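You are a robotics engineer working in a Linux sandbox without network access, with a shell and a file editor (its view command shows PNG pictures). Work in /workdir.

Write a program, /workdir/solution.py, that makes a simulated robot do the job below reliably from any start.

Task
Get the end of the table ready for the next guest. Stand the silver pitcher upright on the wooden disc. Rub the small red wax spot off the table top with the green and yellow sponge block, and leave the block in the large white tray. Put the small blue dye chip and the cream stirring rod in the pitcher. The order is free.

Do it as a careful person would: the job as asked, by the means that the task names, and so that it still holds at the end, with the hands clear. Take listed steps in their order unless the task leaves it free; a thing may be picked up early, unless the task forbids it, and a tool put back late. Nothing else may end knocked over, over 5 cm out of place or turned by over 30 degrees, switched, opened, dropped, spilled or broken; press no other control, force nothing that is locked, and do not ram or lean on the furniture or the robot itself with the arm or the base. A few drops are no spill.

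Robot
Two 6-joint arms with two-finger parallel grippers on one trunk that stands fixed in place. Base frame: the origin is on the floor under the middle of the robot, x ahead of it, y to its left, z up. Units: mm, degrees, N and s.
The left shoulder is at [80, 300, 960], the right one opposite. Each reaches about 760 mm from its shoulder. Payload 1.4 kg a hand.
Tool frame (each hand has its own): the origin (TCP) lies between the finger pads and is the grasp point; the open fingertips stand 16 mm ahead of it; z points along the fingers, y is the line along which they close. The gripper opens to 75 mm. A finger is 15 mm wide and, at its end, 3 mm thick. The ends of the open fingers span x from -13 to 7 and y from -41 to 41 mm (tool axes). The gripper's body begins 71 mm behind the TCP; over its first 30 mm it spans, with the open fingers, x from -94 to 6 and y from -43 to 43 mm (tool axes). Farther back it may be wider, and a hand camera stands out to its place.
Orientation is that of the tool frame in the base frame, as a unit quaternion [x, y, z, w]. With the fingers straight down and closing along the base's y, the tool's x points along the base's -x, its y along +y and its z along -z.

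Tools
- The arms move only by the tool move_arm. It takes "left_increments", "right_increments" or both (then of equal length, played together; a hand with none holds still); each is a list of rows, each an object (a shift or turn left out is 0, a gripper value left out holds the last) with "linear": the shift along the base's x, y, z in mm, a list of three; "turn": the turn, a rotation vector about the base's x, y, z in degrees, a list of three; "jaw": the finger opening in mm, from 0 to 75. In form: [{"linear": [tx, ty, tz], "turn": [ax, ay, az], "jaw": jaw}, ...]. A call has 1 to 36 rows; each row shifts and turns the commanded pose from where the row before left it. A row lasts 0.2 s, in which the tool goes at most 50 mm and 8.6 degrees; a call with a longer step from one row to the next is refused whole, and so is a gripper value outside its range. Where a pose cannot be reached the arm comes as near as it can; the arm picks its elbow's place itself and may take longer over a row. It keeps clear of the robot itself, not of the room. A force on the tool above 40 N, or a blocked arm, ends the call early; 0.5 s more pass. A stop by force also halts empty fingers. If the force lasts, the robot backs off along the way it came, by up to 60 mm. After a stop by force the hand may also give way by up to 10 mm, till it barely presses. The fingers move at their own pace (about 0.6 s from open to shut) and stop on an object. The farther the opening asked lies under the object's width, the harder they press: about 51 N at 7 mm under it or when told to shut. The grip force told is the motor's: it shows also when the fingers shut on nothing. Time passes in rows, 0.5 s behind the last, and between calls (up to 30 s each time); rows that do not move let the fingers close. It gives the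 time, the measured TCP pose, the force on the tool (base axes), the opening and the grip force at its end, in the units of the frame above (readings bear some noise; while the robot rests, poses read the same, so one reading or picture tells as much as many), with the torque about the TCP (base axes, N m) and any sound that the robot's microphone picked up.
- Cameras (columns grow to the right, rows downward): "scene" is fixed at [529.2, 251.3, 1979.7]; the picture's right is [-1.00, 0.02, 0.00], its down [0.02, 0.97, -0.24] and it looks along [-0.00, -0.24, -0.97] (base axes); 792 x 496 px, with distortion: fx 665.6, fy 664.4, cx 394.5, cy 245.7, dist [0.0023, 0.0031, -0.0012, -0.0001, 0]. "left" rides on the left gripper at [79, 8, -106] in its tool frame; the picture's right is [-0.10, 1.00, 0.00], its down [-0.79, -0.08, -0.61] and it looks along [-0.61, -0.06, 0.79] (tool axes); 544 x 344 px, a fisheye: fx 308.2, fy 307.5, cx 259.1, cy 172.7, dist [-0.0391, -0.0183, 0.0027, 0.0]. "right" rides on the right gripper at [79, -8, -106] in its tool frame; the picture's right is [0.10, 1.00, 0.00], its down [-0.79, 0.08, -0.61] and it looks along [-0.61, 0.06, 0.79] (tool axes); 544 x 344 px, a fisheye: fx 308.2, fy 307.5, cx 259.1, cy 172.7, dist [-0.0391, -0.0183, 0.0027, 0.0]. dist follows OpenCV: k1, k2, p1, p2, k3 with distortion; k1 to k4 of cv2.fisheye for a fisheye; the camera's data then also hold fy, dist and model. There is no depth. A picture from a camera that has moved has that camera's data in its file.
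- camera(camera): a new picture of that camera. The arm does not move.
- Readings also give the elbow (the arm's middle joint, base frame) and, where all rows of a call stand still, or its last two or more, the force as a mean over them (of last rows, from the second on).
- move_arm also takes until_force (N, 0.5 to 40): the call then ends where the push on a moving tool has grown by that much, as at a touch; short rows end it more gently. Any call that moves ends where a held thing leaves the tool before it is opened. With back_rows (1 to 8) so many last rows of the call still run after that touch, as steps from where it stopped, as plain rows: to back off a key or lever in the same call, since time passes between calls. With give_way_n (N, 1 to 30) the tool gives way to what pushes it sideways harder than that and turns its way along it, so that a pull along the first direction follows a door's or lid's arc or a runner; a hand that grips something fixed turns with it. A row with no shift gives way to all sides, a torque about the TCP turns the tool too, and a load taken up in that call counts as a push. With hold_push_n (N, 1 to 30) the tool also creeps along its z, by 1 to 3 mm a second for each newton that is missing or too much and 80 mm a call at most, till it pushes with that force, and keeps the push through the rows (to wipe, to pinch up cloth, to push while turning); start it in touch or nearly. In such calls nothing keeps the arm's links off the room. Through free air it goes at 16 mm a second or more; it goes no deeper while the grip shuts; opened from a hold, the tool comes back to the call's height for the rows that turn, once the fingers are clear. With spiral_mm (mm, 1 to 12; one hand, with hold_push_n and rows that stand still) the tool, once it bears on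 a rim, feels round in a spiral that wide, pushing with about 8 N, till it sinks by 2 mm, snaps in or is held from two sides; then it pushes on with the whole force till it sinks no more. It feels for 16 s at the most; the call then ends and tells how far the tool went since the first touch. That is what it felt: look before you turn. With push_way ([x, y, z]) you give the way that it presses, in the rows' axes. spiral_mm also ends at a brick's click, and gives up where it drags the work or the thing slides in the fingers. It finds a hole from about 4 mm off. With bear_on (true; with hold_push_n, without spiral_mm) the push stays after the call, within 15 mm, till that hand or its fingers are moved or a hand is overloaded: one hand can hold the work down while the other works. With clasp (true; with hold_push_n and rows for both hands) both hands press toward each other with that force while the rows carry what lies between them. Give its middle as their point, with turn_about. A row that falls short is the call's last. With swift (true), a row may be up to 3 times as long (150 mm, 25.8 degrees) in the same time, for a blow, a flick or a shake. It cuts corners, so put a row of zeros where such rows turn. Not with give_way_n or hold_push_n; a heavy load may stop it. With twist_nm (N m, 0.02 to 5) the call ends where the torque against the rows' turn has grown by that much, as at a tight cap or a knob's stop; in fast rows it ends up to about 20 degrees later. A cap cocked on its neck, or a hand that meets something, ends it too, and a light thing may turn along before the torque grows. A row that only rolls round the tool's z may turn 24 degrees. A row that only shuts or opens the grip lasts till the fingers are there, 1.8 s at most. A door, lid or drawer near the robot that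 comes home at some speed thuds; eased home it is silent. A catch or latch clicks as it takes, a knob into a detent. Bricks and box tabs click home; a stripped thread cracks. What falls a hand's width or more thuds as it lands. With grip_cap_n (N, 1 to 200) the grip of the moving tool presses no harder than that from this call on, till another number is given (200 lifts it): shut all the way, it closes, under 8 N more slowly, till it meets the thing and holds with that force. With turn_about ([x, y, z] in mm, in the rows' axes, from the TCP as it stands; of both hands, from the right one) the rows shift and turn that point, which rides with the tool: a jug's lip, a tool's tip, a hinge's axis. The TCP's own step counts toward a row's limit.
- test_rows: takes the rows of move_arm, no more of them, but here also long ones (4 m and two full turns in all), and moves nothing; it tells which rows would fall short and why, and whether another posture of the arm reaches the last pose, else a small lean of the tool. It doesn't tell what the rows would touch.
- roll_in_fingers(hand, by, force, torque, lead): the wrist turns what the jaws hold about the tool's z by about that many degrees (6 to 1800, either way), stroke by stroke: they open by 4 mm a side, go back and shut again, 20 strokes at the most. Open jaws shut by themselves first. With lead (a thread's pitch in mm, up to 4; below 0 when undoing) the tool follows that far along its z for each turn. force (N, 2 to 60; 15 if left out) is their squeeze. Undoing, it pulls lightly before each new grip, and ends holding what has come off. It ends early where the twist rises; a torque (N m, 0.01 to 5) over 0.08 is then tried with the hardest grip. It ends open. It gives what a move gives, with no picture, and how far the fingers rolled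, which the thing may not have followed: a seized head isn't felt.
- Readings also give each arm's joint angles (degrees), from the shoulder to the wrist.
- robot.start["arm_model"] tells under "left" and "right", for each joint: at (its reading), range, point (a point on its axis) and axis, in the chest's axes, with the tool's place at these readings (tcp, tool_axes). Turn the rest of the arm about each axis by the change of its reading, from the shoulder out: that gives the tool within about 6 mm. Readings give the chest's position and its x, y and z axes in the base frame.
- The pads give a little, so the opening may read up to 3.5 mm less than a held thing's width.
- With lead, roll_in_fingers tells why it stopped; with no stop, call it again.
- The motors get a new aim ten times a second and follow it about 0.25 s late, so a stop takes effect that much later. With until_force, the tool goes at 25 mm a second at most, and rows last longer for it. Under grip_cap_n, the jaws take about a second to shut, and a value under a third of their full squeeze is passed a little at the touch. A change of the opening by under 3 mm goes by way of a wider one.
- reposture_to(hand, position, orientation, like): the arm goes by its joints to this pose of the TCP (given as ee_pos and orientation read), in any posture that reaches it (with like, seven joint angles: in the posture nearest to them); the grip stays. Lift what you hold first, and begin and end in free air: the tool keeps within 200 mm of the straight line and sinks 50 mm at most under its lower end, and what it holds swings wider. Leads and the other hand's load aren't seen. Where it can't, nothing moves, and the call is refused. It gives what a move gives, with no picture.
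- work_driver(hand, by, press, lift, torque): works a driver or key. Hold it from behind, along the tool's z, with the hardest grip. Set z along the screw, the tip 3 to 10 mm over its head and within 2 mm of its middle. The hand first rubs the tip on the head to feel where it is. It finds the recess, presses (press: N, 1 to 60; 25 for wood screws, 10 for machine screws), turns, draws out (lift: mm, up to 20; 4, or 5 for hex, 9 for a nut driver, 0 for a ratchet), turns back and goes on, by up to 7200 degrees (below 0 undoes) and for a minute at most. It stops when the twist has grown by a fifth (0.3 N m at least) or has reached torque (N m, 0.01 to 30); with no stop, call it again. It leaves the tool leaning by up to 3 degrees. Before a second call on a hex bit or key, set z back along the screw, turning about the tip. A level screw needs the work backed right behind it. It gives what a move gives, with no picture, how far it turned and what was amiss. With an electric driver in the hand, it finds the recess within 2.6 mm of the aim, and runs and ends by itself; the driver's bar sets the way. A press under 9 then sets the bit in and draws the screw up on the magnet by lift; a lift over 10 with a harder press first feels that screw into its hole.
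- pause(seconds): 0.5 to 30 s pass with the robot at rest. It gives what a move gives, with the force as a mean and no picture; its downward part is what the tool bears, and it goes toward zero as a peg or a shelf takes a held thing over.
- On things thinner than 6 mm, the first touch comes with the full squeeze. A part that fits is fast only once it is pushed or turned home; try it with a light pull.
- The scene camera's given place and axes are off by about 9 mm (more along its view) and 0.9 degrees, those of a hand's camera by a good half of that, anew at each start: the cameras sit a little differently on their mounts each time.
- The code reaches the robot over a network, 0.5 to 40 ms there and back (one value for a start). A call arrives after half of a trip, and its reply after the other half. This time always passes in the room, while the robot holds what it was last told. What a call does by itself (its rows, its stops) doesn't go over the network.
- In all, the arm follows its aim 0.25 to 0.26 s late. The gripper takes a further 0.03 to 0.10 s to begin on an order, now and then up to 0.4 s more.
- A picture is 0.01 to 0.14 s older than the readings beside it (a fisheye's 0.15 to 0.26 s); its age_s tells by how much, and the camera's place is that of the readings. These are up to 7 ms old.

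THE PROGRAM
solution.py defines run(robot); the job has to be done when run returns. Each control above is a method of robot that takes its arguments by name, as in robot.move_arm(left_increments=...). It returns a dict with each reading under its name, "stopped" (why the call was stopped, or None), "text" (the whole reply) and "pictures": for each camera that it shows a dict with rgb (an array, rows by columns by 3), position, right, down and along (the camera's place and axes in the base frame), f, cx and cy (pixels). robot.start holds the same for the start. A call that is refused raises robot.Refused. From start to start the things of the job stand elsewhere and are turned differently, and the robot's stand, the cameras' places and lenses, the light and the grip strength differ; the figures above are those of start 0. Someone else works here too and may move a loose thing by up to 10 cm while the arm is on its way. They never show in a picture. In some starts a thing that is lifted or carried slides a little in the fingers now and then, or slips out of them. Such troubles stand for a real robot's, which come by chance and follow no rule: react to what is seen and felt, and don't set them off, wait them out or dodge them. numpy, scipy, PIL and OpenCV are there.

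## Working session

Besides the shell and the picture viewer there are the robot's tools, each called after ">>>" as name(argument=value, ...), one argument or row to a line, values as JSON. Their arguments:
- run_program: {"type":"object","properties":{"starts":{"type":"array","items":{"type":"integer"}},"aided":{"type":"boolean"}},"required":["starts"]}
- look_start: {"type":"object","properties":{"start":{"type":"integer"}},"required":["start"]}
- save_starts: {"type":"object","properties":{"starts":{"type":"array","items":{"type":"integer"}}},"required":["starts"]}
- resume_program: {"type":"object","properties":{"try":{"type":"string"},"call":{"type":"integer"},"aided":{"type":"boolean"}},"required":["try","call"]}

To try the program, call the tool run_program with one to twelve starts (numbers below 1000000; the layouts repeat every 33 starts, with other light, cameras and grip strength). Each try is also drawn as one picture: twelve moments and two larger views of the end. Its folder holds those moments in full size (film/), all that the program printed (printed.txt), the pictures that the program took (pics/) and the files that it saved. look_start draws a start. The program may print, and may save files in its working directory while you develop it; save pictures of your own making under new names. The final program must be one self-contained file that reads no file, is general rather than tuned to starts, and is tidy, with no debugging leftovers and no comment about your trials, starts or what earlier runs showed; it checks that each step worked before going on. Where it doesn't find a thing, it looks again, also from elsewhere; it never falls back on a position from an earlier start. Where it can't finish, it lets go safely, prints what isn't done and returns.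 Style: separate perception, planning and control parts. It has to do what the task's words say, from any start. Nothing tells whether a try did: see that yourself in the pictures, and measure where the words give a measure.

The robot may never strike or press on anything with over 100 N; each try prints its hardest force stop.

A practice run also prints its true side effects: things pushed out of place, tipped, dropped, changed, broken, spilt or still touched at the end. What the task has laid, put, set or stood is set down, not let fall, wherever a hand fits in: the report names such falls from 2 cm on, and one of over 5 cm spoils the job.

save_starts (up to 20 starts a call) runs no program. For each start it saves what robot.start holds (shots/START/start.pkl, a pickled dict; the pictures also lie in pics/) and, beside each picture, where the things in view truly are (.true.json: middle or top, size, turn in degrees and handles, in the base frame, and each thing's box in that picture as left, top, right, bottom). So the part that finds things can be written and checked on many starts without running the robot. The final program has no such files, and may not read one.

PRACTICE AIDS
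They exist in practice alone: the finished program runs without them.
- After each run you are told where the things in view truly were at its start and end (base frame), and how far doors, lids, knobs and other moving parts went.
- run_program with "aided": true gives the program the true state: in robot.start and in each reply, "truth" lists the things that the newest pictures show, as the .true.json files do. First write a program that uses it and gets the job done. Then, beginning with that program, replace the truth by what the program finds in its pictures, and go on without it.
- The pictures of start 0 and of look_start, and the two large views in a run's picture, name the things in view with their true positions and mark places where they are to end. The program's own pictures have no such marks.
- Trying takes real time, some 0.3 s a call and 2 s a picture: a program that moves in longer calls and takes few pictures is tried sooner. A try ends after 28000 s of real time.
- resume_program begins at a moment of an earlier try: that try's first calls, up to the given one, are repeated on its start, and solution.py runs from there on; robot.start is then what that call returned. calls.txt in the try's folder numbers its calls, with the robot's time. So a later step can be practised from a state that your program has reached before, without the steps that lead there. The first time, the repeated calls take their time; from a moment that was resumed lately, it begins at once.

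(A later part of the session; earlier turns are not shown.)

```bash
cd /workdir; cat parts/p1_see.py
```

```text
# ======================================================================================
# Perception: pictures, and searching them for things
# ======================================================================================

def colour_cues(rgb):
    """Per-pixel measures, each of which is higher on some thing than around it."""
    r, g, b = (rgb[..., i].astype(np.float32) for i in range(3))
    total = r + g + b + 60
    warm, red, light = (r - b) / total, (r - g) / total, np.log(r + g + 80)
    return {"wood": warm, "red": red, "light": light, "dark": -0.3 * light,
            "pale": 0.15 * np.log(b + 40) - 0.7 * warm,
            "green": (g - np.maximum(r, b)) / total,
            "blue": (b - np.maximum(r, g)) / total,
            "cream": 0.06 * light - red}


class View:
    """A picture with its lens and the best estimate of where it was taken from."""

    def __init__(self, picture):
        self.rgb = np.ascontiguousarray(picture["rgb"])
        self.cues = colour_cues(cv2.GaussianBlur(self.rgb.astype(np.float32), (0, 0), 0.6))
        self.focal = np.array([picture["f"], picture.get("fy", picture["f"])], float)
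        self.centre = np.array([picture["cx"], picture["cy"]], float)
        self.fisheye = picture.get("model") == "fisheye"
        self.dist = np.append(picture.get("dist", []), np.zeros(5))
        u, _, vt = np.linalg.svd(np.stack([picture["right"], picture["down"], picture["along"]], 1))
        self.given = frame(picture["position"], u @ vt)
        self.pose = self.given
        self.hidden = np.zeros(self.rgb.shape[:2], np.uint8)

    @property
    def position(self):
        return self.pose[:3, 3]

    def pixels(self, points):
        """Where points of the base frame show in the picture."""
        return self.lens((points - self.position) @ self.pose[:3, :3])

    def lens(self, local):
        x, y, z, k = local[..., 0], local[..., 1], local[..., 2], self.dist
        if self.fisheye:
            radius = np.hypot(x, y) + 1e-9
            t = np.minimum(np.arctan2(radius, z), 1.5)
            scale = t * (1 + k[0] * t ** 2 + k[1] * t ** 4 + k[2] * t ** 6 + k[3] * t ** 8) / radius
            a, b = x * scale, y * scale
        else:
            a, b = x / np.maximum(z, 1), y / np.maximum(z, 1)
            r2 = a * a + b * b
            scale = 1 + k[0] * r2 + k[1] * r2 ** 2 + k[4] * r2 ** 3
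            a, b = (a * scale + 2 * k[2] * a * b + k[3] * (r2 + 2 * a * a),
                    b * scale + k[2] * (r2 + 2 * b * b) + 2 * k[3] * a * b)
        return np.stack([a, b], -1) * self.focal + self.centre

    @staticmethod
    def sample(image, pixels, outside=None):
        """An image's values at pixel positions."""
        pixels = np.asarray(pixels, np.float32)
        grid = pixels.reshape(-1, pixels.shape[-2], 2)
        border = cv2.BORDER_REPLICATE if outside is None else cv2.BORDER_CONSTANT
        values = cv2.remap(image, grid, None, cv2.INTER_LINEAR, borderMode=border, borderValue=outside or 0)
        return values.reshape(pixels.shape[:-1] + image.shape[2:])

    def shows(self, points):
        """Which points lie in the picture and not behind the robot."""
        return self.sample(self.hidden, self.pixels(points), outside=1) == 0

    def hide(self, points, margin=0):
        """Marks what lies behind the convex hull of some points as hidden."""
        hull = cv2.convexHull(np.clip(self.pixels(points), -4000, 4000).astype(np.int32))
        cv2.fillConvexPoly(self.hidden, hull, 1)
        if margin:
            cv2.polylines(self.hidden, [hull], True, 1, 2 * margin)


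class TopView:
    """A picture redrawn on a level plane: rows run along x, columns along y."""

    DIRECTIONS = 24

    def __init__(self, view, z, step, xs=(150, 1150), ys=(-800, 500)):
        self.view, self.step = view, step
        x, y = np.meshgrid(np.arange(*xs, step), np.arange(*ys, step), indexing="ij")
        self.points = np.stack([x, y, np.full(x.shape, z)], -1).astype(float)
        self.pixels = view.pixels(self.points).astype(np.float32)
        self.seen = view.sample(view.hidden, self.pixels, outside=1) == 0

    def cue(self, name):
        return self.view.sample(self.view.cues[name], self.pixels)

    def edges(self, name, contrast, either_way=False):
        """For each outward direction, how surely a cue falls off that way (0 to 1)."""
        image = cv2.GaussianBlur(self.cue(name), (0, 0), max(0.6, 2.0 / self.step))
        gx, gy = np.gradient(image * (8.0 / self.step))
        size = np.hypot(gx, gy) + 1e-9
        strength = np.minimum(size / contrast, 1) * self.seen
        maps = []
        for angle in np.arange(self.DIRECTIONS) * 2 * np.pi / self.DIRECTIONS:
            cosine = -(gx * np.float32(np.cos(angle)) + gy * np.float32(np.sin(angle))) / size
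            cosine = np.square(np.square(cosine if either_way else np.maximum(cosine, 0)))
            maps.append(cv2.dilate(strength * np.square(cosine), np.ones((2, 2), np.uint8)))
        return maps

    def outline_score(self, edges, outline, normals, yaw):
        """For each position, the mean edge response along an outline laid there."""
        axes = turn(2, yaw)[:2, :2]
        offsets = np.rint(outline @ axes.T / self.step).astype(int)
        bins = np.rint(heading(normals @ axes.T) * self.DIRECTIONS / 360).astype(int) % self.DIRECTIONS
        rows, columns = self.seen.shape
        total = np.zeros((rows, columns), np.float32)
        for (i, j), k in zip(offsets, bins):
            if abs(i) < rows and abs(j) < columns:
                total[max(0, -i):rows - max(0, i), max(0, -j):columns - max(0, j)] += \
                    edges[k][max(0, i):rows + min(0, i), max(0, j):columns + min(0, j)]
        return total / len(outline)

    def best(self, score_at, yaws):
        """The highest of the score maps for some yaws: (score, x, y, yaw)."""
        found = []
        for yaw in yaws:
            score = score_at(yaw)
            index = np.unravel_index(np.argmax(score), score.shape)
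            found.append((float(score[index]), *self.points[index][:2], yaw))
        return max(found)

    def blobs(self, mask):
        """The points of each connected patch of a mask."""
        count, labels = cv2.connectedComponents((mask & self.seen).astype(np.uint8))
        return [self.points[labels == i] for i in range(1, count)]


def along_polygon(corners, spacing, closed=True):
    """Evenly spaced points on an anticlockwise polygon, with their outward normals."""
    corners = np.asarray(corners, float)[:, :2]
    corners = np.vstack([corners, corners[:1]]) if closed else corners
    sides = np.diff(corners, axis=0)
    ends = np.cumsum(np.linalg.norm(sides, axis=1))
    distance = np.arange(spacing / 2, ends[-1], spacing)
    index = np.searchsorted(ends, distance)
    tangent = unit(sides[index])
    return corners[index + 1] - tangent * (ends[index] - distance)[:, None], tangent[:, ::-1] * [1, -1]


def over_table(table, points, margin=0.0):
    local = (points - table[:3, 3]) @ table[:3, :3]
    return (local[..., 0] > margin) & (np.abs(local[..., 1]) < TABLE_WIDTH / 2 - margin)


def in_tray(tray, points, margin=0.0):
    local = np.abs((points - tray[:3, 3]) @ tray[:3, :3])
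    return (local[..., 0] < TRAY_LENGTH / 2 - margin) & (local[..., 1] < TRAY_WIDTH / 2 - margin)


def window(table):
    """The x and y ranges that cover the robot's end of the table."""
    corners = place(table, box((-60, 850), (-TABLE_WIDTH / 2 - 100, TABLE_WIDTH / 2 + 100), (0,)))
    low, high = corners.min(0), corners.max(0)
    return (low[0], min(high[0], 1100)), (max(low[1], -850), min(high[1], 850))


def find_table(view):
    top = TopView(view, TABLE_Z, 6, (100, 1250), (-900, 700))
    edges, half = top.edges("wood", 0.06), TABLE_WIDTH / 2
    outline = along_polygon([[600, half], [0, half], [0, -half], [600, -half]], 25, closed=False)
    score, x, y, yaw = top.best(lambda yaw: top.outline_score(edges, *outline, yaw), np.arange(-75, 75, 1.5))
    return standing(x, y, TABLE_Z, yaw) if score > 0.3 else None


def find_tray(view, table):
    top = TopView(view, TABLE_Z + TRAY_HEIGHT, 5, *window(table))
    edges = top.edges("pale", 0.05)
    outline = along_polygon(ring(TRAY_LENGTH, TRAY_WIDTH, 30, 0), 20)
    score, x, y, yaw = top.best(lambda yaw: top.outline_score(edges, *outline, yaw), np.arange(0, 180, 2))
    return standing(x, y, TABLE_Z, yaw) if score > 0.4 else None


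def find_disc(view, table):
    top = TopView(view, TABLE_Z + DISC_HEIGHT, 3, *window(table))
    outline = along_polygon(circle(DISC_RADIUS, 0), 8)
    wooden = cv2.blur((top.cue("wood") > 0.05).astype(np.float32), (27, 27)) > 0.9
    edges = top.edges("light", 0.06)
    allowed = wooden & over_table(table, top.points)
    score, x, y, _ = top.best(lambda yaw: top.outline_score(edges, *outline, yaw) * allowed, [0])
    return standing(x, y, TABLE_Z) if score > 0.45 else None


def handle_yaw(view, x, y, z):
    """Which way the dark handle points from a pitcher's axis: (contrast, yaw)."""
    yaws = np.arange(0, 360, 2.0)
    line = [[r, 0, HANDLE_Z[1] - 2] for r in np.linspace(PITCHER_LIP + 8, HANDLE_X[1] - 5, 8)]
    poses = standing(x, y, z, yaws)
    middle, left, right = (view.sample(view.cues["light"], view.pixels(place(poses, np.add(line, [0, dy, 0]))))
                           for dy in (0, 22, -22))
    score = (np.maximum(left, right) * 0.3 + np.minimum(left, right) * 0.7 - middle).mean(1)
    score = np.convolve(np.tile(score, 3), np.ones(3) / 3, "same")[len(yaws):2 * len(yaws)]
    return score.max(), yaws[np.argmax(score)]


def find_pitcher(view, table, support_z):
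    top = TopView(view, TABLE_Z + TRAY_FLOOR + PITCHER_HEIGHT, 3, *window(table))
    edges = top.edges("light", 0.25, either_way=True)
    score = top.outline_score(edges, *along_polygon(circle(PITCHER_LIP - 2, 0), 7), 0)
    grey = (np.abs(top.cue("wood")) < 0.07) & top.seen
    score *= (cv2.blur(grey.astype(np.float32), (27, 27)) > 0.6) & over_table(table, top.points, -40)
    found = []
    for _ in range(4):
        index = np.unravel_index(np.argmax(score), score.shape)
        point = top.points[index]
        z = support_z(point)
        point = point + (point - view.position) * (z + PITCHER_HEIGHT - point[2]) / (point[2] - view.position[2])
        contrast, yaw = handle_yaw(view, point[0], point[1], z)
        found.append((score[index] + 0.5 * min(contrast, 0.6), score[index], contrast, point[0], point[1], z, yaw))
        cv2.circle(score, (int(index[1]), int(index[0])), 5, 0, -1)
    _, rim, contrast, x, y, z, yaw = max(found)
    return standing(x, y, z, yaw) if rim > 0.4 and contrast > 0.12 else None


def find_jar(view, tray):
    x, y = tray[:2, 3]
    top = TopView(view, TABLE_Z + TRAY_FLOOR + JAR_HEIGHT, 2, (x - 260, x + 260), (y - 260, y + 260))
    edges = top.edges("light", 0.12)
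    outer, normals = along_polygon(circle(JAR_RADIUS + 2.5, 0), 5)
    score = np.minimum(top.outline_score(edges, outer, -normals, 0),
                       top.outline_score(edges, outer - 6.5 * normals, normals, 0))
    score, x, y, _ = top.best(lambda yaw: score * in_tray(tray, top.points, 35), [0])
    return standing(x, y, TABLE_Z + TRAY_FLOOR) if score > 0.4 else None


def long_axis(points):
    offsets = points[:, :2] - points[:, :2].mean(0)
    return heading(np.linalg.eigh(offsets.T @ offsets)[1][:, 1])


def coloured_patch(view, table, z, cue, level, areas, step=2.0):
    """The patch over the table that best shows a colour and has a fitting area."""
    top = TopView(view, z, step, *window(table))
    patches = [p for p in top.blobs((top.cue(cue) > level) & over_table(table, top.points, -35))
               if areas[0] < len(p) * step ** 2 < areas[1]]
    return max(patches, key=lambda p: view.sample(view.cues[cue], view.pixels(p)).mean() * len(p) ** 0.25,
               default=None)


def find_sponge(view, table, support_z):
    patch = coloured_patch(view, table, TABLE_Z + SPONGE_HEIGHT - 2, "green", 0.07, (3500, 8000))
    if patch is None:
        return None
    (x, y), (a, b), yaw = cv2.minAreaRect(patch[:, :2].astype(np.float32))
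    return standing(x, y, support_z(patch.mean(0)), yaw if a > b else yaw + 90)


def find_chip(view, table, support_z):
    patch = coloured_patch(view, table, TABLE_Z + CHIP_HEIGHT - 4, "blue", 0.1, (120, 900), 1.5)
    if patch is None:
        return None
    middle = patch.mean(0)
    return standing(middle[0], middle[1], support_z(middle), long_axis(patch))


def find_rod(view, table):
    top = TopView(view, TABLE_Z + ROD_AXIS_Z, 2.5, *window(table))
    edges = top.edges("cream", 0.03)
    x = np.linspace(-ROD_HALF + 5, ROD_HALF - 5, 16)
    radius = np.where(x > ROD_NECK, ROD_THICK, ROD_THIN)
    light = top.cue("light")
    allowed = (light > np.median(light) - 0.15) & (top.cue("wood") > 0.03) & over_table(table, top.points, -10)

    def sides(yaw):
        return allowed * np.minimum(*(top.outline_score(edges, np.stack([x, s * radius], 1),
                                                        np.tile([0.0, s], (len(x), 1)), yaw) for s in (1, -1)))

    score, x0, y0, yaw = top.best(sides, np.arange(0, 360, 4))
    return slide_rod(view, standing(x0, y0, TABLE_Z, yaw)) if score > 0.4 else None


def slide_rod(view, pose):
    """Settles where along its line the rod lies, and which end is the thick one."""
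    slides = np.arange(-70, 71, 2.0)
    x, y = np.meshgrid(np.arange(-110, 111, 2.0), np.arange(-14, 14.1, 1.0), indexing="ij")
    inside = (np.abs(x) < ROD_HALF) & (np.abs(y) < np.where(x > ROD_NECK, ROD_THICK, ROD_THIN))
    shaft = place(pose, np.array([[v, 0, ROD_AXIS_Z] for v in range(-40, 41, 5)], float))
    colour = np.median(view.sample(view.rgb, view.pixels(shaft)), 0).astype(np.float32)
    tint = colour_cues(colour)
    candidates = [pose @ standing(s, 0, 0, flip) for flip in (0, 180) for s in slides]
    points = np.stack([x.ravel(), y.ravel(), np.full(x.size, ROD_AXIS_Z)], 1)
    pixels = view.pixels(place(np.array(candidates), points))
    unlike = sum(((view.sample(view.cues[name], pixels) - tint[name]) / spread) ** 2
                 for name, spread in (("red", 0.02), ("wood", 0.05), ("light", 0.25)))
    score = np.exp(-unlike / 2) @ (inside.ravel() - 0.35)
    return candidates[int(np.argmax(score))]


def find_wax(view, table, near=None):
    """The points of the table top that show red wax: all near a place, or else the largest spot."""
    top = TopView(view, TABLE_Z, 1.5, *window(table))
    red, wood = top.cue("red"), top.cue("wood")
    on_table = over_table(table, top.points, 4)
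    redness = red - 0.4 * wood
    plain = np.median(redness[on_table & top.seen & (wood > 0.1)])
    if near is not None:
        on_table &= np.linalg.norm(top.points[..., :2] - near[:2], axis=-1) < 60
        return top.points[(redness > plain + 0.03) & on_table & top.seen]
    patches = [p for p in top.blobs((redness > plain + 0.05) & on_table) if 60 < len(p) * top.step ** 2 < 5000]
    return max(patches, key=len, default=None)
```

```bash
cd /workdir; cat parts/p2_fit.py
```

```text
# ======================================================================================
# Perception: outlines, and the joint estimate of cameras, arms and things
# ======================================================================================

# The cue that is higher on each piece than beside it, and the least step that counts as its edge.
EDGE_CUES = {"table": ("wood", 0.035), "tray": ("pale", 0.035), "body": (None, 0.12), "grip": ("dark", 0.06),
             "bar": ("dark", 0.06), "disc": ("light", 0.04), "scourer": ("green", 0.05), "chip": ("blue", 0.08),
             "shaft": ("cream", 0.02), "knob": ("cream", 0.02), "fingers": ("dark", 0.08)}
SHAPE_DOUBT = {"table": 2.5, "tray": 1.5, "pitcher": 1.0, "sponge": 1.2}

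# The open right gripper's outline as its own camera sees it, in the tool's frame; the left is its mirror.
FINGER_OUTLINE = [
    [[6, -61.7, -66.5], [6, -61.9, -53.8], [6, -53.3, -30.5], [6, -45.3, -10.6], [6, -41.8, 9.6]],
    [[-8.1, -37.8, 13.2], [-17.3, -38.3, 6.3], [-45.8, -40.5, -22.0]],
    [[4.7, -23.9, -62.0], [3.6, -6.0, -62.0]],
    [[-16.7, 4.0, -62.0], [-16.4, 22.0, -62.0]],
    [[-56.7, 42.0, -35.6], [-34.8, 40.0, -10.7], [-7.2, 37.8, 13.6]],
    [[6, 40.5, 12.1], [6, 45.0, -9.3], [6, 53.6, -29.9], [6, 62.9, -53.0]],
    [[6, 62.0, -59.8], [6, 40.0, -74.6]],
]


def subdivide(view, pose, chain, spacing=7.0):
    """Points along a chain of corners, some pixels apart in the picture, and the chain's direction there."""
    chain = np.asarray(chain, float)
    chain = chain[np.append(True, np.abs(np.diff(chain, axis=0)).sum(1) > 0)]
    share = np.linspace(0, 1, 200 if len(chain) < 8 else 24, endpoint=False)[None, :, None]
    sides = np.diff(chain, axis=0)[:, None]
    dense = (chain[:-1, None] + share * sides).reshape(-1, 3)
    direction = unit(sides + 0 * share).reshape(-1, 3)
    steps = np.linalg.norm(np.diff(view.pixels(place(pose, dense)), axis=0), axis=1)
    run = np.cumsum(np.minimum(steps, 3 * spacing))
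    index = np.searchsorted(run, np.arange(spacing / 2, run[-1], spacing))
    return dense[index], direction[index]


def silhouette(view, pose, corners):
    """The corners of a convex piece that form its outline in a picture, in order and closed."""
    rays = place(pose, corners) - view.position
    ahead = unit(unit(rays).mean(0))
    depth = rays @ ahead
    if depth.min() < 10 or ahead @ view.pose[:3, 2] < 0.2:
        return None
    right = unit(np.cross(ahead, [0.1, 0.9, 0.3]))
    flat = np.stack([rays @ right, rays @ np.cross(ahead, right)], 1) / depth[:, None]
    order = cv2.convexHull((flat * 1000).astype(np.float32), clockwise=False, returnPoints=False)[:, 0]
    return corners[np.append(order, order[0])]


def outline_points(view, pose, thing, piece):
    """Points on a piece's outline, in the thing's frame, with their outward normals in the picture."""
    if piece == "table":
        half, (x, y, _) = TABLE_WIDTH / 2, place(inverse(pose), view.position[None])[0]
        right, near, left = -TABLE_THICKNESS * np.array([y < -half, x < 0, y > half])
        chain = [[800, -half, right], [0, -half, right], [0, -half, near], [0, half, near], [0, half, left],
                 [800, half, left]]
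    elif piece == "disc":
        chain = circle(DISC_RADIUS, DISC_HEIGHT)[-np.arange(49) % 48]
    else:
        chain = silhouette(view, pose, PIECES[thing][piece])
        if chain is None:
            return np.zeros((0, 3)), np.zeros((0, 2))
    size = np.ptp(view.pixels(place(pose, np.array(chain, float))), axis=0).max()
    points, direction = subdivide(view, pose, chain, np.clip(size / 12, 2.0, 8.0))
    return points, picture_normals(view, pose, points, direction)


def picture_normals(view, pose, points, direction):
    tangent = unit(view.pixels(place(pose, points + 0.1 * direction)) - view.pixels(place(pose, points)))
    return tangent[:, ::-1] * [1, -1]


FACES = {(thing, piece): np.unique(ConvexHull(corners, qhull_options="QJ").equations.round(2), axis=0)
         for thing, pieces in PIECES.items() if thing != "table" for piece, corners in pieces.items()}


def behind(view, points, pose, faces, margin=3.0):
    """Which points a convex piece hides from the camera, or nearly so."""
    start = place(inverse(pose), points) @ faces[:, :3].T + faces[:, 3] - margin
    end = place(inverse(pose), view.position[None]) @ faces[:, :3].T + faces[:, 3] - margin
    crossing = start / (start - end + 1e-9)
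    enter = np.where(start > 0, np.where(end > 0, np.inf, crossing), 0).max(1)
    leave = np.where((start <= 0) & (end > 0), crossing, 1).min(1)
    return enter < leave


def unobstructed(view, points, owner, poses):
    """Which points of a piece are in the picture, and hidden neither by the robot nor by other pieces."""
    clear = view.shows(points) & (unit(points - view.position) @ view.pose[:3, 2] > 0.5)
    for (thing, piece), faces in FACES.items():
        if thing not in poses or (thing, piece) == owner or (piece, owner[1]) == ("foam", "scourer"):
            continue
        hidden = behind(view, points, poses[thing], faces)
        if thing == "tray" and owner[0] != "table":
            rays = view.position - points
            at_rim = points + rays * np.maximum((TABLE_Z + TRAY_HEIGHT + 3 - points[:, 2:]) / rays[:, 2:], 0)
            hidden &= ~(in_tray(poses[thing], points, 5) & in_tray(poses[thing], at_rim, 8))
        clear &= ~hidden
    return clear


def find_edges(view, pixels, normals, piece, reach):
    """How far along each normal the piece's edge lies, in pixels; NaN where none shows."""
    cue, least = EDGE_CUES[piece]
    steps = np.arange(-reach - 2, reach + 2.1, 0.5)
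    line = pixels[:, None] + steps[:, None] * normals[:, None]
    along = normals[:, None, ::-1] * [1.5, -1.5]

    def drop(name):
        profile = sum(view.sample(view.cues[name], line + k * along) for k in (-1, 0, 1)) / 3
        return (profile[:, :-8] + 2 * profile[:, 2:-6] - 2 * profile[:, 6:-2] - profile[:, 8:]) / 3

    response = drop(cue) if cue else np.hypot(drop("light"), 4 * drop("wood"))
    if piece != "fingers":
        covered = view.sample(view.hidden, line, outside=1)
        response *= cv2.dilate(covered, np.ones((1, 9), np.uint8))[:, 4:-4] == 0
    steps = steps[4:-4]
    best = np.argmax(response * np.exp(-0.5 * (steps / (0.8 * reach)) ** 2), axis=1).clip(2, len(steps) - 3)
    rows = np.arange(len(best))
    best = (best - 1 + np.argmax([response[rows, best + k] for k in (-1, 0, 1)], axis=0))
    before, peak, after = (response[rows, best + k] for k in (-1, 0, 1))
    fine = np.clip(0.25 * (before - after) / np.minimum(before - 2 * peak + after, -1e-9), -0.5, 0.5)
    return np.where((peak > least) & (peak >= before) & (peak >= after), steps[best] + fine, np.nan)


class Outline:
    """Points on the part of a piece's outline that should show in a picture, and the edges found near them."""

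    def __init__(self, view, pose, thing, piece, points, normals):
        self.view, self.thing, self.piece, self.points, self.normals = view, thing, piece, points, normals
        self.expected = len(points)
        self.pixels = view.pixels(place(pose, points))
        pixels_per_mm = view.focal[0] / np.linalg.norm(place(pose, points) - view.position, axis=1)
        self.noise = np.hypot(0.6, SHAPE_DOUBT.get(thing, 0.8) * pixels_per_mm)

    def likeness(self, relative):
        """How well the outline lies on edges, for poses of the thing in the camera's frame."""
        pixels = self.view.lens(place(relative, self.points))
        cue, least = EDGE_CUES[self.piece]
        image = cv2.GaussianBlur(self.view.cues[cue or "light"], (0, 0), 2.0)
        drop = self.view.sample(image, pixels - 4 * self.normals) - self.view.sample(image, pixels + 4 * self.normals)
        return np.clip((drop if cue else np.abs(drop)) / (2 * least), 0, 1).mean(-1) * np.sqrt(self.expected)

    def seek(self, reach):
        """Keeps the points that have an edge within reach, in pixels."""
        offsets = find_edges(self.view, self.pixels, self.normals, self.piece, reach)
        found = np.isfinite(offsets)
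        self.points, self.normals, self.noise = self.points[found], self.normals[found], self.noise[found]
        self.targets = self.pixels[found] + offsets[found, None] * self.normals
        self.width = np.hypot(self.noise, (reach - 3) / 3)
        self.weight = np.full(found.sum(), min(0.5, 8 / max(1, found.sum())))
        return self

    def misfit(self, relative):
        """Distances from the edges in pixels, for poses of the thing in the camera's frame."""
        return ((self.view.lens(place(relative, self.points)) - self.targets) * self.normals).sum(-1)


def outlines(view, poses, things):
    """The outlines that the pieces of some things should have in a picture."""
    found = []
    for thing, piece in ((thing, piece) for thing in things for piece in PIECES[thing] if piece in EDGE_CUES):
        points, normals = outline_points(view, poses[thing], thing, piece)
        clear = unobstructed(view, place(poses[thing], points), (thing, piece), poses) if len(points) else []
        if np.sum(clear) >= 3:
            found.append(Outline(view, poses[thing], thing, piece, points[clear], normals[clear]))
    return found


def finger_outline(view, hand, tool):
    """The outline of a hand's open fingers in the picture of its own camera."""
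    chains = [np.array(c, float) if hand == "right" else np.multiply(c, [1, -1, 1])[::-1] for c in FINGER_OUTLINE]
    points, direction = (np.vstack(part) for part in zip(*(subdivide(view, tool, chain, 8) for chain in chains)))
    return Outline(view, tool, hand, "fingers", points, picture_normals(view, tool, points, direction))


class Belief:
    """A Gaussian estimate of named groups of numbers."""

    def __init__(self):
        self.slots, self.mean, self.covariance = {}, np.zeros(0), np.zeros((0, 0))

    def reset(self, name, sigma):
        """Starts a group anew at zero, unrelated to the others."""
        if name not in self.slots:
            self.slots[name] = slice(len(self.mean), len(self.mean) + len(sigma))
            self.mean = np.pad(self.mean, (0, len(sigma)))
            self.covariance = np.pad(self.covariance, (0, len(sigma)))
        slot = self.slots[name]
        self.mean[slot] = self.covariance[slot] = self.covariance[:, slot] = 0
        self.covariance[slot, slot] = np.diag(np.square(sigma))

    def loosen(self, name, sigma):
        self.covariance[self.slots[name], self.slots[name]] += np.diag(np.square(sigma))

    def fade(self, name, kept, sigma):
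        """Lets a group drift toward zero with the given spread, keeping a share of what was known."""
        slot = self.slots[name]
        self.mean[slot] *= kept
        self.covariance[slot] *= kept
        self.covariance[:, slot] *= kept
        self.loosen(name, np.multiply(sigma, np.sqrt(1 - kept ** 2)))

    def get(self, name, state=None):
        return (self.mean if state is None else state)[..., self.slots[name]]

    @staticmethod
    def linearise(function, state):
        """A function's values at a state, and their slopes along each of the state's numbers."""
        values = function(state + 1e-3 * np.vstack([np.zeros(len(state)), np.eye(len(state))]))
        return values[0], (values[1:] - values[0]) / 1e-3

    def spread(self, function):
        """The standard deviations of a function's values."""
        slopes = self.linearise(function, self.mean)[1]
        return np.sqrt(np.einsum("i...,ij,j...->...", slopes, self.covariance, slopes, optimize=True))

    def most_likely(self, score, random):
        """A state that scores well, found by drawing from the belief and then ever closer to the best draw."""
        best, root = self.mean, np.linalg.cholesky(self.covariance)
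        whitened = np.zeros(len(best))
        for scale, count in ((1.3, 1200), (0.5, 400), (0.25, 300)):
            draws = whitened + scale * random.standard_normal((count, len(best))) * (np.arange(count) > 0)[:, None]
            states = self.mean + draws @ root.T
            index = np.argmax(score(states))
            best, whitened = states[index], draws[index]
        return best

    def solve(self, misfits, start, width, weights):
        """The robust fit of this belief and some measurements: (mean, covariance)."""
        state, prior = start.copy(), np.linalg.inv(self.covariance)
        for _ in range(4):
            error, slopes = self.linearise(misfits, state)
            weight = weights / width ** 2 / (1 + (error / (1.5 * width)) ** 2) ** 2
            information = prior + (slopes * weight) @ slopes.T
            state += np.linalg.solve(information, prior @ (self.mean - state) - slopes @ (weight * error))
        return state, np.linalg.inv(information)


def nudge(values):
    """The small change of frame that six numbers stand for: a shift and a rotation vector."""
    return frame(values[..., :3], from_rotvec(values[..., 3:]))
```

```bash
cd /workdir; cat parts/p3_world.py
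```

```text
# What a picture is worth: how far off each group of numbers may be at first (shifts in mm, turns in degrees).
SCENE_SIGMA = (14, 14, 14, 0.7, 0.7, 0.8)
JOINT_SIGMA = (0.6, 2.0, 2.5, 2.5, 1.6, 3.0)
BASE_SIGMA = (4, 4, 2, 0.3, 0.3, 0.3)
MOUNT_SIGMA = (4, 4, 4, 0.4, 0.4, 0.4)
WOBBLE_SIGMA = (1.6, 1.6, 1.6, 0.4, 0.4, 0.4)

# The joints' play in degrees, and how far they bend per N m; the links' masses in kg.
JOINT_PLAY = np.array([0.2, 0.1, 0.1, 0.2, 0.2, 0.44])
JOINT_GIVE = np.array([0.0, 0.07, 0.05, 0.9, 1.1, 2.0])
LINK_MASSES = (1.3, 0.9, 0.45, 0.35, 0.6)
PITCHER_MASS = 0.3


def resting(shift, yaw):
    """The uncertainty of a thing that stands on a known level."""
    return shift, shift, 0.3, 0.05, 0.05, yaw


def arm_spheres(hand, joints):
    """Centres and radii of spheres that cover an arm from its shoulder to its wrist."""
    points = arm_chain(hand, joints)[1]
    shares = np.linspace(0, 1, 7)[:, None]
    links = [points[..., None, i, :] * (1 - shares) + points[..., None, i + 1, :] * shares for i in (1, 2)]
    return (np.concatenate(links + [points[..., 3:5, :]], -2),
            np.concatenate([np.full(7, 48.0), np.linspace(60, 40, 7), [42.0, 42.0]]))


class World:
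    """What is known of the cameras, the arms and the things; every picture refines all of it."""

    def __init__(self, readings):
        self.belief = Belief()
        self.belief.reset("scene", SCENE_SIGMA)
        for hand in SIDE:
            for group, sigma in (("joints", JOINT_SIGMA), ("base", BASE_SIGMA), ("mount", MOUNT_SIGMA),
                                 ("wobble", WOBBLE_SIGMA)):
                self.belief.reset((hand, group), sigma)
        self.anchors, self.holders, self.joints = {}, {}, {}
        self.random = np.random.default_rng(0)
        self.play = {hand: np.zeros(6) for hand in SIDE}
        self.read(readings)
        self.mounts = {hand: inverse(self.told[hand]) @ View(readings["pictures"][hand]).given for hand in SIDE}

    # ---- the arms

    def read(self, readings):
        """Takes in a reply of the robot."""
        self.readings = readings
        self.told = {hand: frame(readings[hand + "_ee_pos"],
                                 Rotation.from_quat(readings[hand + "_orientation"]).as_matrix()) for hand in SIDE}
        for hand in SIDE:
            joints = np.delete(readings[hand + "_joint angles"], 2)
            step = joints - self.joints.get(hand, joints)
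            self.joints[hand] = joints
            self.play[hand] = np.clip(self.play[hand] + step, -JOINT_PLAY, JOINT_PLAY)
            kept = np.exp(-np.abs(step).max() / 25)
            self.belief.fade((hand, "wobble"), kept, WOBBLE_SIGMA)

    def opening(self, hand):
        return self.readings[hand + "_opening"]

    def force(self, hand):
        return np.array(self.readings[hand + "_force"])

    def bending(self, hand, joints):
        """How far the arm's weight and its load bend the joints beyond their readings."""
        tool, points, axes = arm_chain(hand, joints)
        middles = [(points[..., i, :] + points[..., i + 1, :]) / 2 for i in (1, 2, 3, 4)]
        loads = list(zip(LINK_MASSES, middles + [place(tool, np.array([[-40.0, 0, -90]]))[..., 0, :]], range(1, 6)))
        if self.holders.get("pitcher") == hand:
            loads.append((PITCHER_MASS, (tool @ self.anchors["pitcher"])[..., :3, :] @ [0, 0, 50, 1], 5))
        torque = 0
        for mass, middle, last in loads:
            moment = (np.cross(middle[..., None, :] - points, -9.81e-3 * mass * UP) * axes).sum(-1)
            torque = torque + moment * (np.arange(6) <= last)
        return JOINT_GIVE * torque

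    def arm_frame(self, hand, state=None):
        base = frame(arm_base(hand))
        return base @ nudge(self.belief.get((hand, "base"), state)) @ inverse(base)

    def tool_at(self, hand, joints, state=None):
        """The tool's true pose at some joint readings."""
        true = joints + self.bending(hand, joints) + self.belief.get((hand, "joints"), state)
        return self.arm_frame(hand, state) @ tool_pose(hand, true)

    def rough_joints(self, hand, pose):
        """The joint readings for a true pose of the tool if nothing bent; NaN where it is out of reach."""
        return joints_for(hand, inverse(self.arm_frame(hand)) @ pose) - self.belief.get((hand, "joints"))

    def joints_to(self, hand, pose):
        """The joint readings at which the tool truly has a pose."""
        joints = self.rough_joints(hand, pose)
        return joints - self.bending(hand, joints)

    def tool(self, hand, state=None):
        """The tool's true pose now."""
        return self.tool_at(hand, self.joints[hand] - self.play[hand], state) @ \
            nudge(self.belief.get((hand, "wobble"), state))

    # ---- the things

    def pose(self, thing, state=None):
        """Where a thing, or a hand's tool, is."""
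        if thing in SIDE:
            return self.tool(thing, state)
        pose = self.anchors[thing] @ nudge(self.belief.get(thing, state))
        return self.pose(self.holders[thing], state) @ pose if thing in self.holders else pose

    def poses(self):
        return {thing: self.pose(thing) for thing in self.anchors}

    def put(self, thing, pose, sigma, holder=None):
        """Starts a thing's estimate anew, standing somewhere or riding with a hand or another thing."""
        self.forget(thing)
        self.anchors[thing] = inverse(self.pose(holder)) @ pose if holder else pose
        self.belief.reset(thing, sigma)
        if holder:
            self.holders[thing] = holder

    def forget(self, thing):
        self.anchors.pop(thing, None)
        self.holders.pop(thing, None)

    def held(self, hand):
        return next((thing for thing, holder in self.holders.items() if holder == hand), None)

    def riding_with(self, carrier):
        """All the things that move with a hand or a thing."""
        riders = [thing for thing, holder in self.holders.items() if holder == carrier]
        return riders + [thing for rider in riders for thing in self.riding_with(rider)]

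    def support_z(self, point):
        """The height of what a thing would stand on at a place."""
        if "tray" in self.anchors and in_tray(self.pose("tray"), point):
            return TABLE_Z + TRAY_FLOOR
        if "disc" in self.anchors and np.linalg.norm(point[:2] - self.pose("disc")[:2, 3]) < DISC_RADIUS:
            return TABLE_Z + DISC_HEIGHT
        return TABLE_Z

    # ---- the pictures

    def camera_pose(self, camera, view, state=None):
        if camera == "scene":
            return view.given @ nudge(self.belief.get("scene", state))
        return self.tool(camera, state) @ self.mounts[camera] @ nudge(self.belief.get((camera, "mount"), state))

    def view(self, camera, picture):
        """A picture placed by the present estimate, with the robot marked in it."""
        view = View(picture)
        view.camera, view.support = camera, {}
        view.pose = self.camera_pose(camera, view)
        for hand in SIDE if camera == "scene" else [camera]:
            tool, margin = self.tool(hand), 4
            for side in (1, -1):
                points = finger_points(self.opening(hand), side)
                view.hide(place(tool, points[points[:, 2] >= -10]), margin - 1)
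                view.hide(place(tool, points[points[:, 2] <= -10]), margin)
            view.hide(place(tool, box((-94, 6), (-62, 62), (-62, -70))), margin)
            if camera == "scene":
                view.hide(place(tool, np.vstack([PALM, MOTORS])), margin)
                view.hide(place(tool, CAMERA_ARM), margin)
                centres, radii = arm_spheres(hand, self.joints[hand])
                discs = centres[:, None] + radii[:, None, None] * circle(1.0, 0, 12)
                for pair in zip(discs, discs[1:]):
                    view.hide(np.vstack(pair), margin)
        if camera != "scene":
            view.hidden[int(0.885 * len(view.hidden)):] = 1
            view.hidden[view.rgb.max(2) < 4] = 1
        return view

    def relative_poses(self, view, names, state=None):
        """Where some things or hands are in a camera's frame."""
        to_camera = inverse(self.camera_pose(view.camera, view, state))
        return {name: to_camera @ self.pose(name, state) for name in set(names)}

    def fit(self, view, expected, state, reach):
        """Fits the belief to edges that are sought ever closer to the outlines expected of a state."""
        def misfits(states):
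            relative = self.relative_poses(view, [e.thing for e in edges], states)
            return np.concatenate([e.misfit(relative[e.thing]) for e in edges], -1)

        for share in (1, 0.6, 0.35, 0.2, 0):
            view.pose = self.camera_pose(view.camera, view, state)
            edges = [outline.seek(int(max(3, share * reach[outline.thing]))) for outline in expected(state)]
            if not sum(len(e.points) for e in edges):
                break
            state, covariance = self.belief.solve(misfits, state, np.concatenate([e.width for e in edges]),
                                                  np.concatenate([e.weight for e in edges]))
        else:
            self.belief.mean, self.belief.covariance = state, covariance
        view.pose = self.camera_pose(view.camera, view)

    def fit_mount(self, hand, picture):
        """Finds how a hand's camera sits on its mount, from the open fingers in its picture."""
        view = self.view(hand, picture)
        for reach in (28, 10):
            self.fit(view, lambda state: [finger_outline(view, hand, self.tool(hand, state))], self.belief.mean,
                     {hand: reach})

    def fit_things(self, view, things):
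        """Fits the belief to the outlines of some things."""
        def expected(state):
            return outlines(view, {thing: self.pose(thing, state) for thing in self.anchors}, things)

        def score(states):
            relative = self.relative_poses(view, [o.thing for o in first], states)
            return sum(o.likeness(relative[o.thing]) for o in first)

        view.pose = self.camera_pose(view.camera, view)
        first, state = expected(self.belief.mean), self.belief.mean
        doubt = {thing: self.doubt_in_pixels(view, thing) for thing in things}
        if first and max(doubt[o.thing] for o in first) > 12:
            state = self.belief.most_likely(score, self.random)
        self.fit(view, expected, state, {thing: min(doubt[thing], 16) for thing in things})
        view.support = self.support(view)

    def is_tracked(self, thing):
        """Glass, a squeezed sponge, and what is half hidden in the fingers or the pitcher show no sure outline."""
        return thing != "jar" and (thing not in self.holders or self.holders[thing] in SIDE and thing in ("pitcher", "rod"))

    def track(self, view):
        """Refines the belief by a picture; view.support tells how much of each outline was found."""
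        things = [thing for thing in self.anchors if self.is_tracked(thing)]
        for thing in things:
            self.belief.loosen(thing, (0.5, 0.5, 0, 0, 0, 0.1 if thing in ("table", "tray") else 0.5))
        before = self.belief.mean, self.belief.covariance
        self.fit_things(view, things)
        if view.camera in SIDE and self.agreement(view) < 0.5:
            self.belief.mean, self.belief.covariance = before[0], before[1].copy()
            self.belief.loosen((view.camera, "wobble"), np.multiply(WOBBLE_SIGMA, 4))
            self.fit_things(view, things)
        present = [thing for thing in things if not self.is_absent(view, thing)]
        if present != things:
            self.belief.mean, self.belief.covariance = before
            self.fit_things(view, present)
        return view

    def doubt_in_pixels(self, view, thing):
        """How far from its expected place in a picture a thing's outline may show."""
        corners = np.vstack(list(PIECES[thing].values())) if thing != "table" else box((0, 300), (-200, 200), (0,))
        corners = corners[np.linspace(0, len(corners) - 1, 8).astype(int)]
        ahead = unit(place(self.pose(thing), corners) - view.position) @ view.pose[:3, 2] > 0.5
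        spread = self.belief.spread(lambda state: view.lens(place(self.relative_poses(view, [thing], state)[thing],
                                                                  corners)))
        return max(6, 3 * np.median(spread.max(1)[ahead])) if ahead.any() else 6

    def support(self, view):
        """For each thing: how many points of its outline fit the picture, and how many should show."""
        counts, relative = {}, self.relative_poses(view, self.anchors)
        for outline in outlines(view, self.poses(), self.anchors):
            fitting = np.abs(outline.seek(4).misfit(relative[outline.thing])) < 1 + 1.5 * outline.noise
            counts[outline.thing] = counts.get(outline.thing, 0) + np.array([fitting.sum(), outline.expected])
        return counts

    @staticmethod
    def agreement(view):
        fitting, expected = sum(view.support.values(), np.array([1, 1]))
        return fitting / expected

    @staticmethod
    def is_absent(view, thing):
        fitting, expected = view.support.get(thing, (0, 0))
        return expected >= 8 and fitting < 0.35 * expected

    @staticmethod
    def is_present(view, thing):
        fitting, expected = view.support.get(thing, (0, 0))
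        return fitting >= 8 and fitting >= 0.5 * expected

    def search(self, view, thing):
        """Searches a whole picture for a thing, and starts its estimate anew if it lies elsewhere."""
        if thing == "table":
            found = find_table(view)
        elif thing == "jar":
            found = find_jar(view, self.pose("tray")) if "tray" in self.anchors else None
        elif thing in ("pitcher", "sponge", "chip"):
            found = FINDERS[thing](view, self.pose("table"), self.support_z)
        else:
            found = FINDERS[thing](view, self.pose("table"))
        if found is None:
            return False
        self.put(thing, found, resting(200, 60))
        ends = np.array([[-1, 0, 0], [1, 0, 0]]) * {"table": 250, "tray": 180, "chip": 20}.get(thing, 80)
        pixels = view.pixels(place(found, ends))
        width = np.full(4, 6 * view.focal[0] / np.linalg.norm(found[:3, 3] - view.position))

        def misfits(states):
            return (view.lens(place(self.relative_poses(view, [thing], states)[thing], ends)) - pixels).reshape(-1, 4)

        self.belief.mean, self.belief.covariance = self.belief.solve(misfits, self.belief.mean, width, 1.0)
        return True


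FINDERS = {"tray": find_tray, "disc": find_disc, "pitcher": find_pitcher, "sponge": find_sponge,
           "chip": find_chip, "rod": find_rod}
```

```bash
cd /workdir; cat parts/p4_space.py
```

```text
# ======================================================================================
# Planning: free space, and ways through it
# ======================================================================================

FAR = 45.0


def box_distance(points, middle, half, corner=0.0):
    """The signed distance from a box with rounded corners, in two or three dimensions."""
    beyond = np.abs(points - middle) - (np.asarray(half) - corner)
    return np.linalg.norm(np.maximum(beyond, 0), axis=-1) + np.minimum(beyond.max(-1), 0) - corner


def segment_distance(points, start, end):
    along, offset = np.subtract(end, start), points - start
    return np.linalg.norm(offset - np.clip(offset @ along / (along @ along), 0, 1)[..., None] * along, axis=-1)


def distance_to(thing, points):
    """The signed distance of points, given in a thing's frame, from its surface."""
    if thing == "table":
        return box_distance(points, (TABLE_LENGTH / 2, 0, -200), (TABLE_LENGTH / 2, TABLE_WIDTH / 2, 200))
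    if thing == "stand":
        return box_distance(points, (0, 0, 450), (135, 480, 450))
    if thing == "sponge":
        return box_distance(points, (0, 0, SPONGE_HEIGHT / 2), np.array([SPONGE_LENGTH, SPONGE_WIDTH, SPONGE_HEIGHT]) / 2)
    if thing == "chip":
        return box_distance(points, (0, 0, 0), (CHIP_LENGTH / 2, CHIP_WIDTH / 2, CHIP_HEIGHT), 6)
    if thing == "rod":
        tip, neck, end = rod_axis([-ROD_HALF + ROD_THIN, ROD_NECK + ROD_THICK, ROD_HALF - ROD_THICK])
        return np.minimum(segment_distance(points, tip, neck) - ROD_THIN, segment_distance(points, neck, end) - ROD_THICK)
    if thing == "tray":
        section = np.stack([box_distance(points[..., :2], 0, (TRAY_LENGTH / 2, TRAY_WIDTH / 2), 30), points[..., 2]], -1)
        foot = (-TRAY_SLOPE - 2, 0)
        return np.minimum(segment_distance(section, (-4, TRAY_HEIGHT - 4), foot),
                          segment_distance(section, foot, (-TRAY_WIDTH, 0))) - TRAY_FLOOR
    section = np.stack([np.hypot(points[..., 0], points[..., 1]), points[..., 2]], -1)
    if thing == "disc":
        return box_distance(section, 0, (DISC_RADIUS, DISC_HEIGHT))
    if thing == "jar":
        return np.minimum(box_distance(section, 0, (JAR_RADIUS + 5, JAR_HEIGHT)),
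                          box_distance(section, 0, (WICK_RADIUS + 8, WICK_HEIGHT)))
    foot, (inner, outer), (low, high) = (PITCHER_RADIUS - 1.5, 1.5), HANDLE_X, HANDLE_Z
    return np.minimum.reduce([
        segment_distance(section, foot, (PITCHER_LIP - 1.5, PITCHER_HEIGHT - 1.5)) - 1.5,
        segment_distance(section, foot, (0, 1.5)) - 1.5,
        segment_distance(points, (-PITCHER_LIP, 0, PITCHER_HEIGHT - 12), (-PITCHER_LIP - 5, 0, PITCHER_HEIGHT - 4)) - 4,
        box_distance(points, ((inner + outer) / 2, 0, (low + high) / 2),
                     ((outer - inner) / 2, HANDLE_HALF_WIDTH, (high - low) / 2)),
        box_distance(points, ((PITCHER_LIP + outer) / 2, 0, high - 6), ((outer - PITCHER_LIP) / 2, HANDLE_HALF_WIDTH, 6)),
        box_distance(points, (PITCHER_LIP + 5, 0, high - 16), (6, HANDLE_HALF_WIDTH + 2, 17))])


def rod_axis(xs):
    return np.array([[x, 0, ROD_AXIS_Z + ROD_SLOPE * x] for x in xs])


def padded(points, radius):
    """Spheres as rows of x, y, z and radius."""
    return np.column_stack([points, np.broadcast_to(radius, len(points))])


ROD_STATIONS = np.linspace(-ROD_HALF + ROD_THIN, ROD_HALF - ROD_THICK, 36)

# Spheres that stand for each thing while it is carried, and how far each thing extends from its origin.
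BODIES = {
    "sponge": padded(box(np.linspace(-1, 1, 9), np.linspace(-1, 1, 7), (0, 1, 2))
                     * [SPONGE_LENGTH / 2, SPONGE_WIDTH / 2, SPONGE_HEIGHT / 2], 0),
    "chip": padded(PIECES["chip"]["chip"], 0),
    "rod": padded(rod_axis(ROD_STATIONS), np.where(ROD_STATIONS > ROD_NECK, ROD_THICK, ROD_THIN)),
    "pitcher": padded(np.vstack([circle(r, z, 32) for r, z in ((20, 0), (40, 0), (PITCHER_RADIUS, 0), (60, 18),
                                                               (60.5, 36), (61, 70), (PITCHER_LIP, PITCHER_HEIGHT))]
                                + [box(HANDLE_X, (-HANDLE_HALF_WIDTH, HANDLE_HALF_WIDTH), np.linspace(*HANDLE_Z, 7))]), 0),
    "tray": padded(np.vstack([padded(along_polygon(ring(TRAY_LENGTH - inset, TRAY_WIDTH - inset, 30, 0), 10)[0], z)
                              for inset, z in ((2 * TRAY_SLOPE, 2), (TRAY_SLOPE, 20), (0, TRAY_HEIGHT - 4))]), 0),
}
EXTENT = {"table": np.inf, "stand": np.inf, "tray": 245, "pitcher": 160, "disc": 62, "jar": 130, "sponge": 64,
          "chip": 20, "rod": 92}


# The hand as spheres in the tool's frame, padded more where its shape and place are less sure.
HAND_BODY = np.vstack([padded(PALM, 5), padded(MOTORS, 7), padded(CAMERA_ARM, 6)])


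def finger_spheres(opening):
    fingers = np.vstack([finger_points(opening, side) for side in (1, -1)])
    return padded(fingers, np.interp(fingers[:, 2], (-60, 6), (3, 0)))


def carried_spheres(world, hand):
    """The spheres of a hand and of all that rides with it, in its tool's frame."""
    spheres = [HAND_BODY, finger_spheres(world.opening(hand))]
    for thing in world.riding_with(hand):
        relative = inverse(world.tool(hand)) @ world.pose(thing)
        spheres.append(padded(place(relative, BODIES[thing][:, :3]), BODIES[thing][:, 3]))
    return np.vstack(spheres)


class Space:
    """The room for one arm among some things, the other arm being parked."""

    def __init__(self, world, hand, poses=None, without=()):
        self.world, self.hand = world, hand
        poses = world.poses() if poses is None else poses
        self.poses = {thing: pose for thing, pose in {**poses, "stand": np.eye(4)}.items() if thing not in without}

    def gaps(self, points, radii):
        """For each set of spheres, its least distance from the things."""
        gaps = np.full(points.shape[:-1], FAR)
        radii = np.broadcast_to(radii, gaps.shape)
        for thing, pose in self.poses.items():
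            if np.isfinite(EXTENT[thing]):
                near = np.square(points - pose[:3, 3]).sum(-1) < np.square(EXTENT[thing] + FAR + radii)
            else:
                near = points[..., 2] < TABLE_Z + FAR + radii
            distance = distance_to(thing, (points[near] - pose[:3, 3]) @ pose[:3, :3]) - radii[near]
            gaps[near] = np.minimum(gaps[near], distance)
        return gaps.min(-1)

    def body_gaps(self, poses, spheres):
        """The clearance of some spheres that ride in each of some frames."""
        flat = poses.reshape(-1, 4, 4)
        gaps = [self.gaps(place(flat[i:i + 400], spheres[:, :3]), spheres[:, 3]) for i in range(0, len(flat), 400)]
        return np.concatenate(gaps + [[]]).reshape(poses.shape[:-2])

    def arm_gaps(self, joints, spheres):
        """The clearance of the arm, and of spheres that ride with its tool, at some joint readings."""
        joints = np.nan_to_num(joints)
        centres, radii = arm_spheres(self.hand, joints)
        return np.minimum(self.body_gaps(self.world.tool_at(self.hand, joints), spheres),
                          self.gaps(centres[..., 3:, :], radii[3:] + 5))

    def route(self, start, goal, spheres, upright=None):
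        """Joint readings along a short and free way between two postures, or None.

        upright is the frame, in the tool's, of a load that has to stay nearly upright."""
        ways = self.arcs(start, goal, upright)
        places = tool_pose(self.hand, ways)[..., :3, 3]
        steps = np.linalg.norm(np.diff(places, axis=1), axis=-1) + 1.5 * np.abs(np.diff(ways, axis=1)).max(-1)
        lengths = steps.sum(1) + 20 * np.maximum(6 - leeway(ways).min(1), 0)
        ample, end_gaps = 35 if upright is None else 22, self.arm_gaps(np.array([start, goal]), spheres)
        best, least = None, np.inf
        for index in np.argsort(lengths):
            if lengths[index] >= least:
                break
            apart = np.linalg.norm(places[index, :, None] - places[index, [0, -1]], axis=-1)
            enough = (end_gaps - 2 + 0.25 * apart).min(1)
            for every in (4, 1):
                gaps = self.arm_gaps(ways[index, ::every], spheres)
                margin = gaps[gaps < enough[::every]].min(initial=ample)
                cost = lengths[index] + 20 * (ample - margin) if margin >= 7 else np.inf
                if cost >= least:
                    break
            else:
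                best, least = ways[index], cost
        return best

    def arcs(self, start, goal, upright):
        """Ways between two postures that bulge upward and toward the arm's base, the hand leaning more on them."""
        leans = (0, 15, 32) if upright is None else (0, 8)
        up, inward, lean, late, early = np.array(list(itertools.product(
            (0, 20, 45, 80, 130, 190), (0, 40, 100, 180), leans, (0, 0.2), (0, 0.2)))).T[..., None, None]
        time = np.linspace(0, 1, 49)[:, None]
        share = np.clip((time - late) / (1 - late - early), 0, 1)
        bulge = np.sin(np.pi / 2 * np.minimum(np.minimum(time, 1 - time) / 0.3, 1))
        tools, ends = tool_pose(self.hand, start + share * (goal - start)), tool_pose(self.hand, np.array([start, goal]))
        outward = unit((tools[..., :3, 3] - arm_base(self.hand)) * [1, 1, 0])
        tools[..., 2:3, 3] = ends[0, 2, 3] + share * (ends[1, 2, 3] - ends[0, 2, 3])
        tools[..., :3, 3] += bulge * (up * UP - inward * outward)
        turns = np.cross(outward, UP) * lean * bulge
        if upright is not None:
            first, last = (ends @ upright)[:, :3, 2]
            turns += np.degrees(np.cross((tools @ upright)[..., :3, 2], first + share * (last - first)))
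        tools[..., :3, :3] = from_rotvec(turns.reshape(-1, 3)).reshape(turns.shape + (3,)) @ tools[..., :3, :3]
        ways = joints_for(self.hand, tools)
        least = min(2, leeway(start), leeway(goal)) - 0.5
        return ways[(leeway(ways).min(1) >= least) & (np.abs(np.diff(ways, axis=1)).max((1, 2)) < 15)]


def leeway(joints):
    """How far joint readings are from the arm's limits, in degrees or in steps of 2 mm of reach."""
    bend = np.radians(np.maximum(joints[..., 2] - STRAIGHT_ELBOW, 0))
    reach = (np.linalg.norm(UPPER_ARM) + np.linalg.norm(FOREARM)) * (1 - np.cos(bend / 2))
    limits = np.minimum(joints - JOINT_LOW, JOINT_HIGH - joints).min(-1)
    return np.nan_to_num(np.minimum(limits, reach / 2), nan=-99)
```

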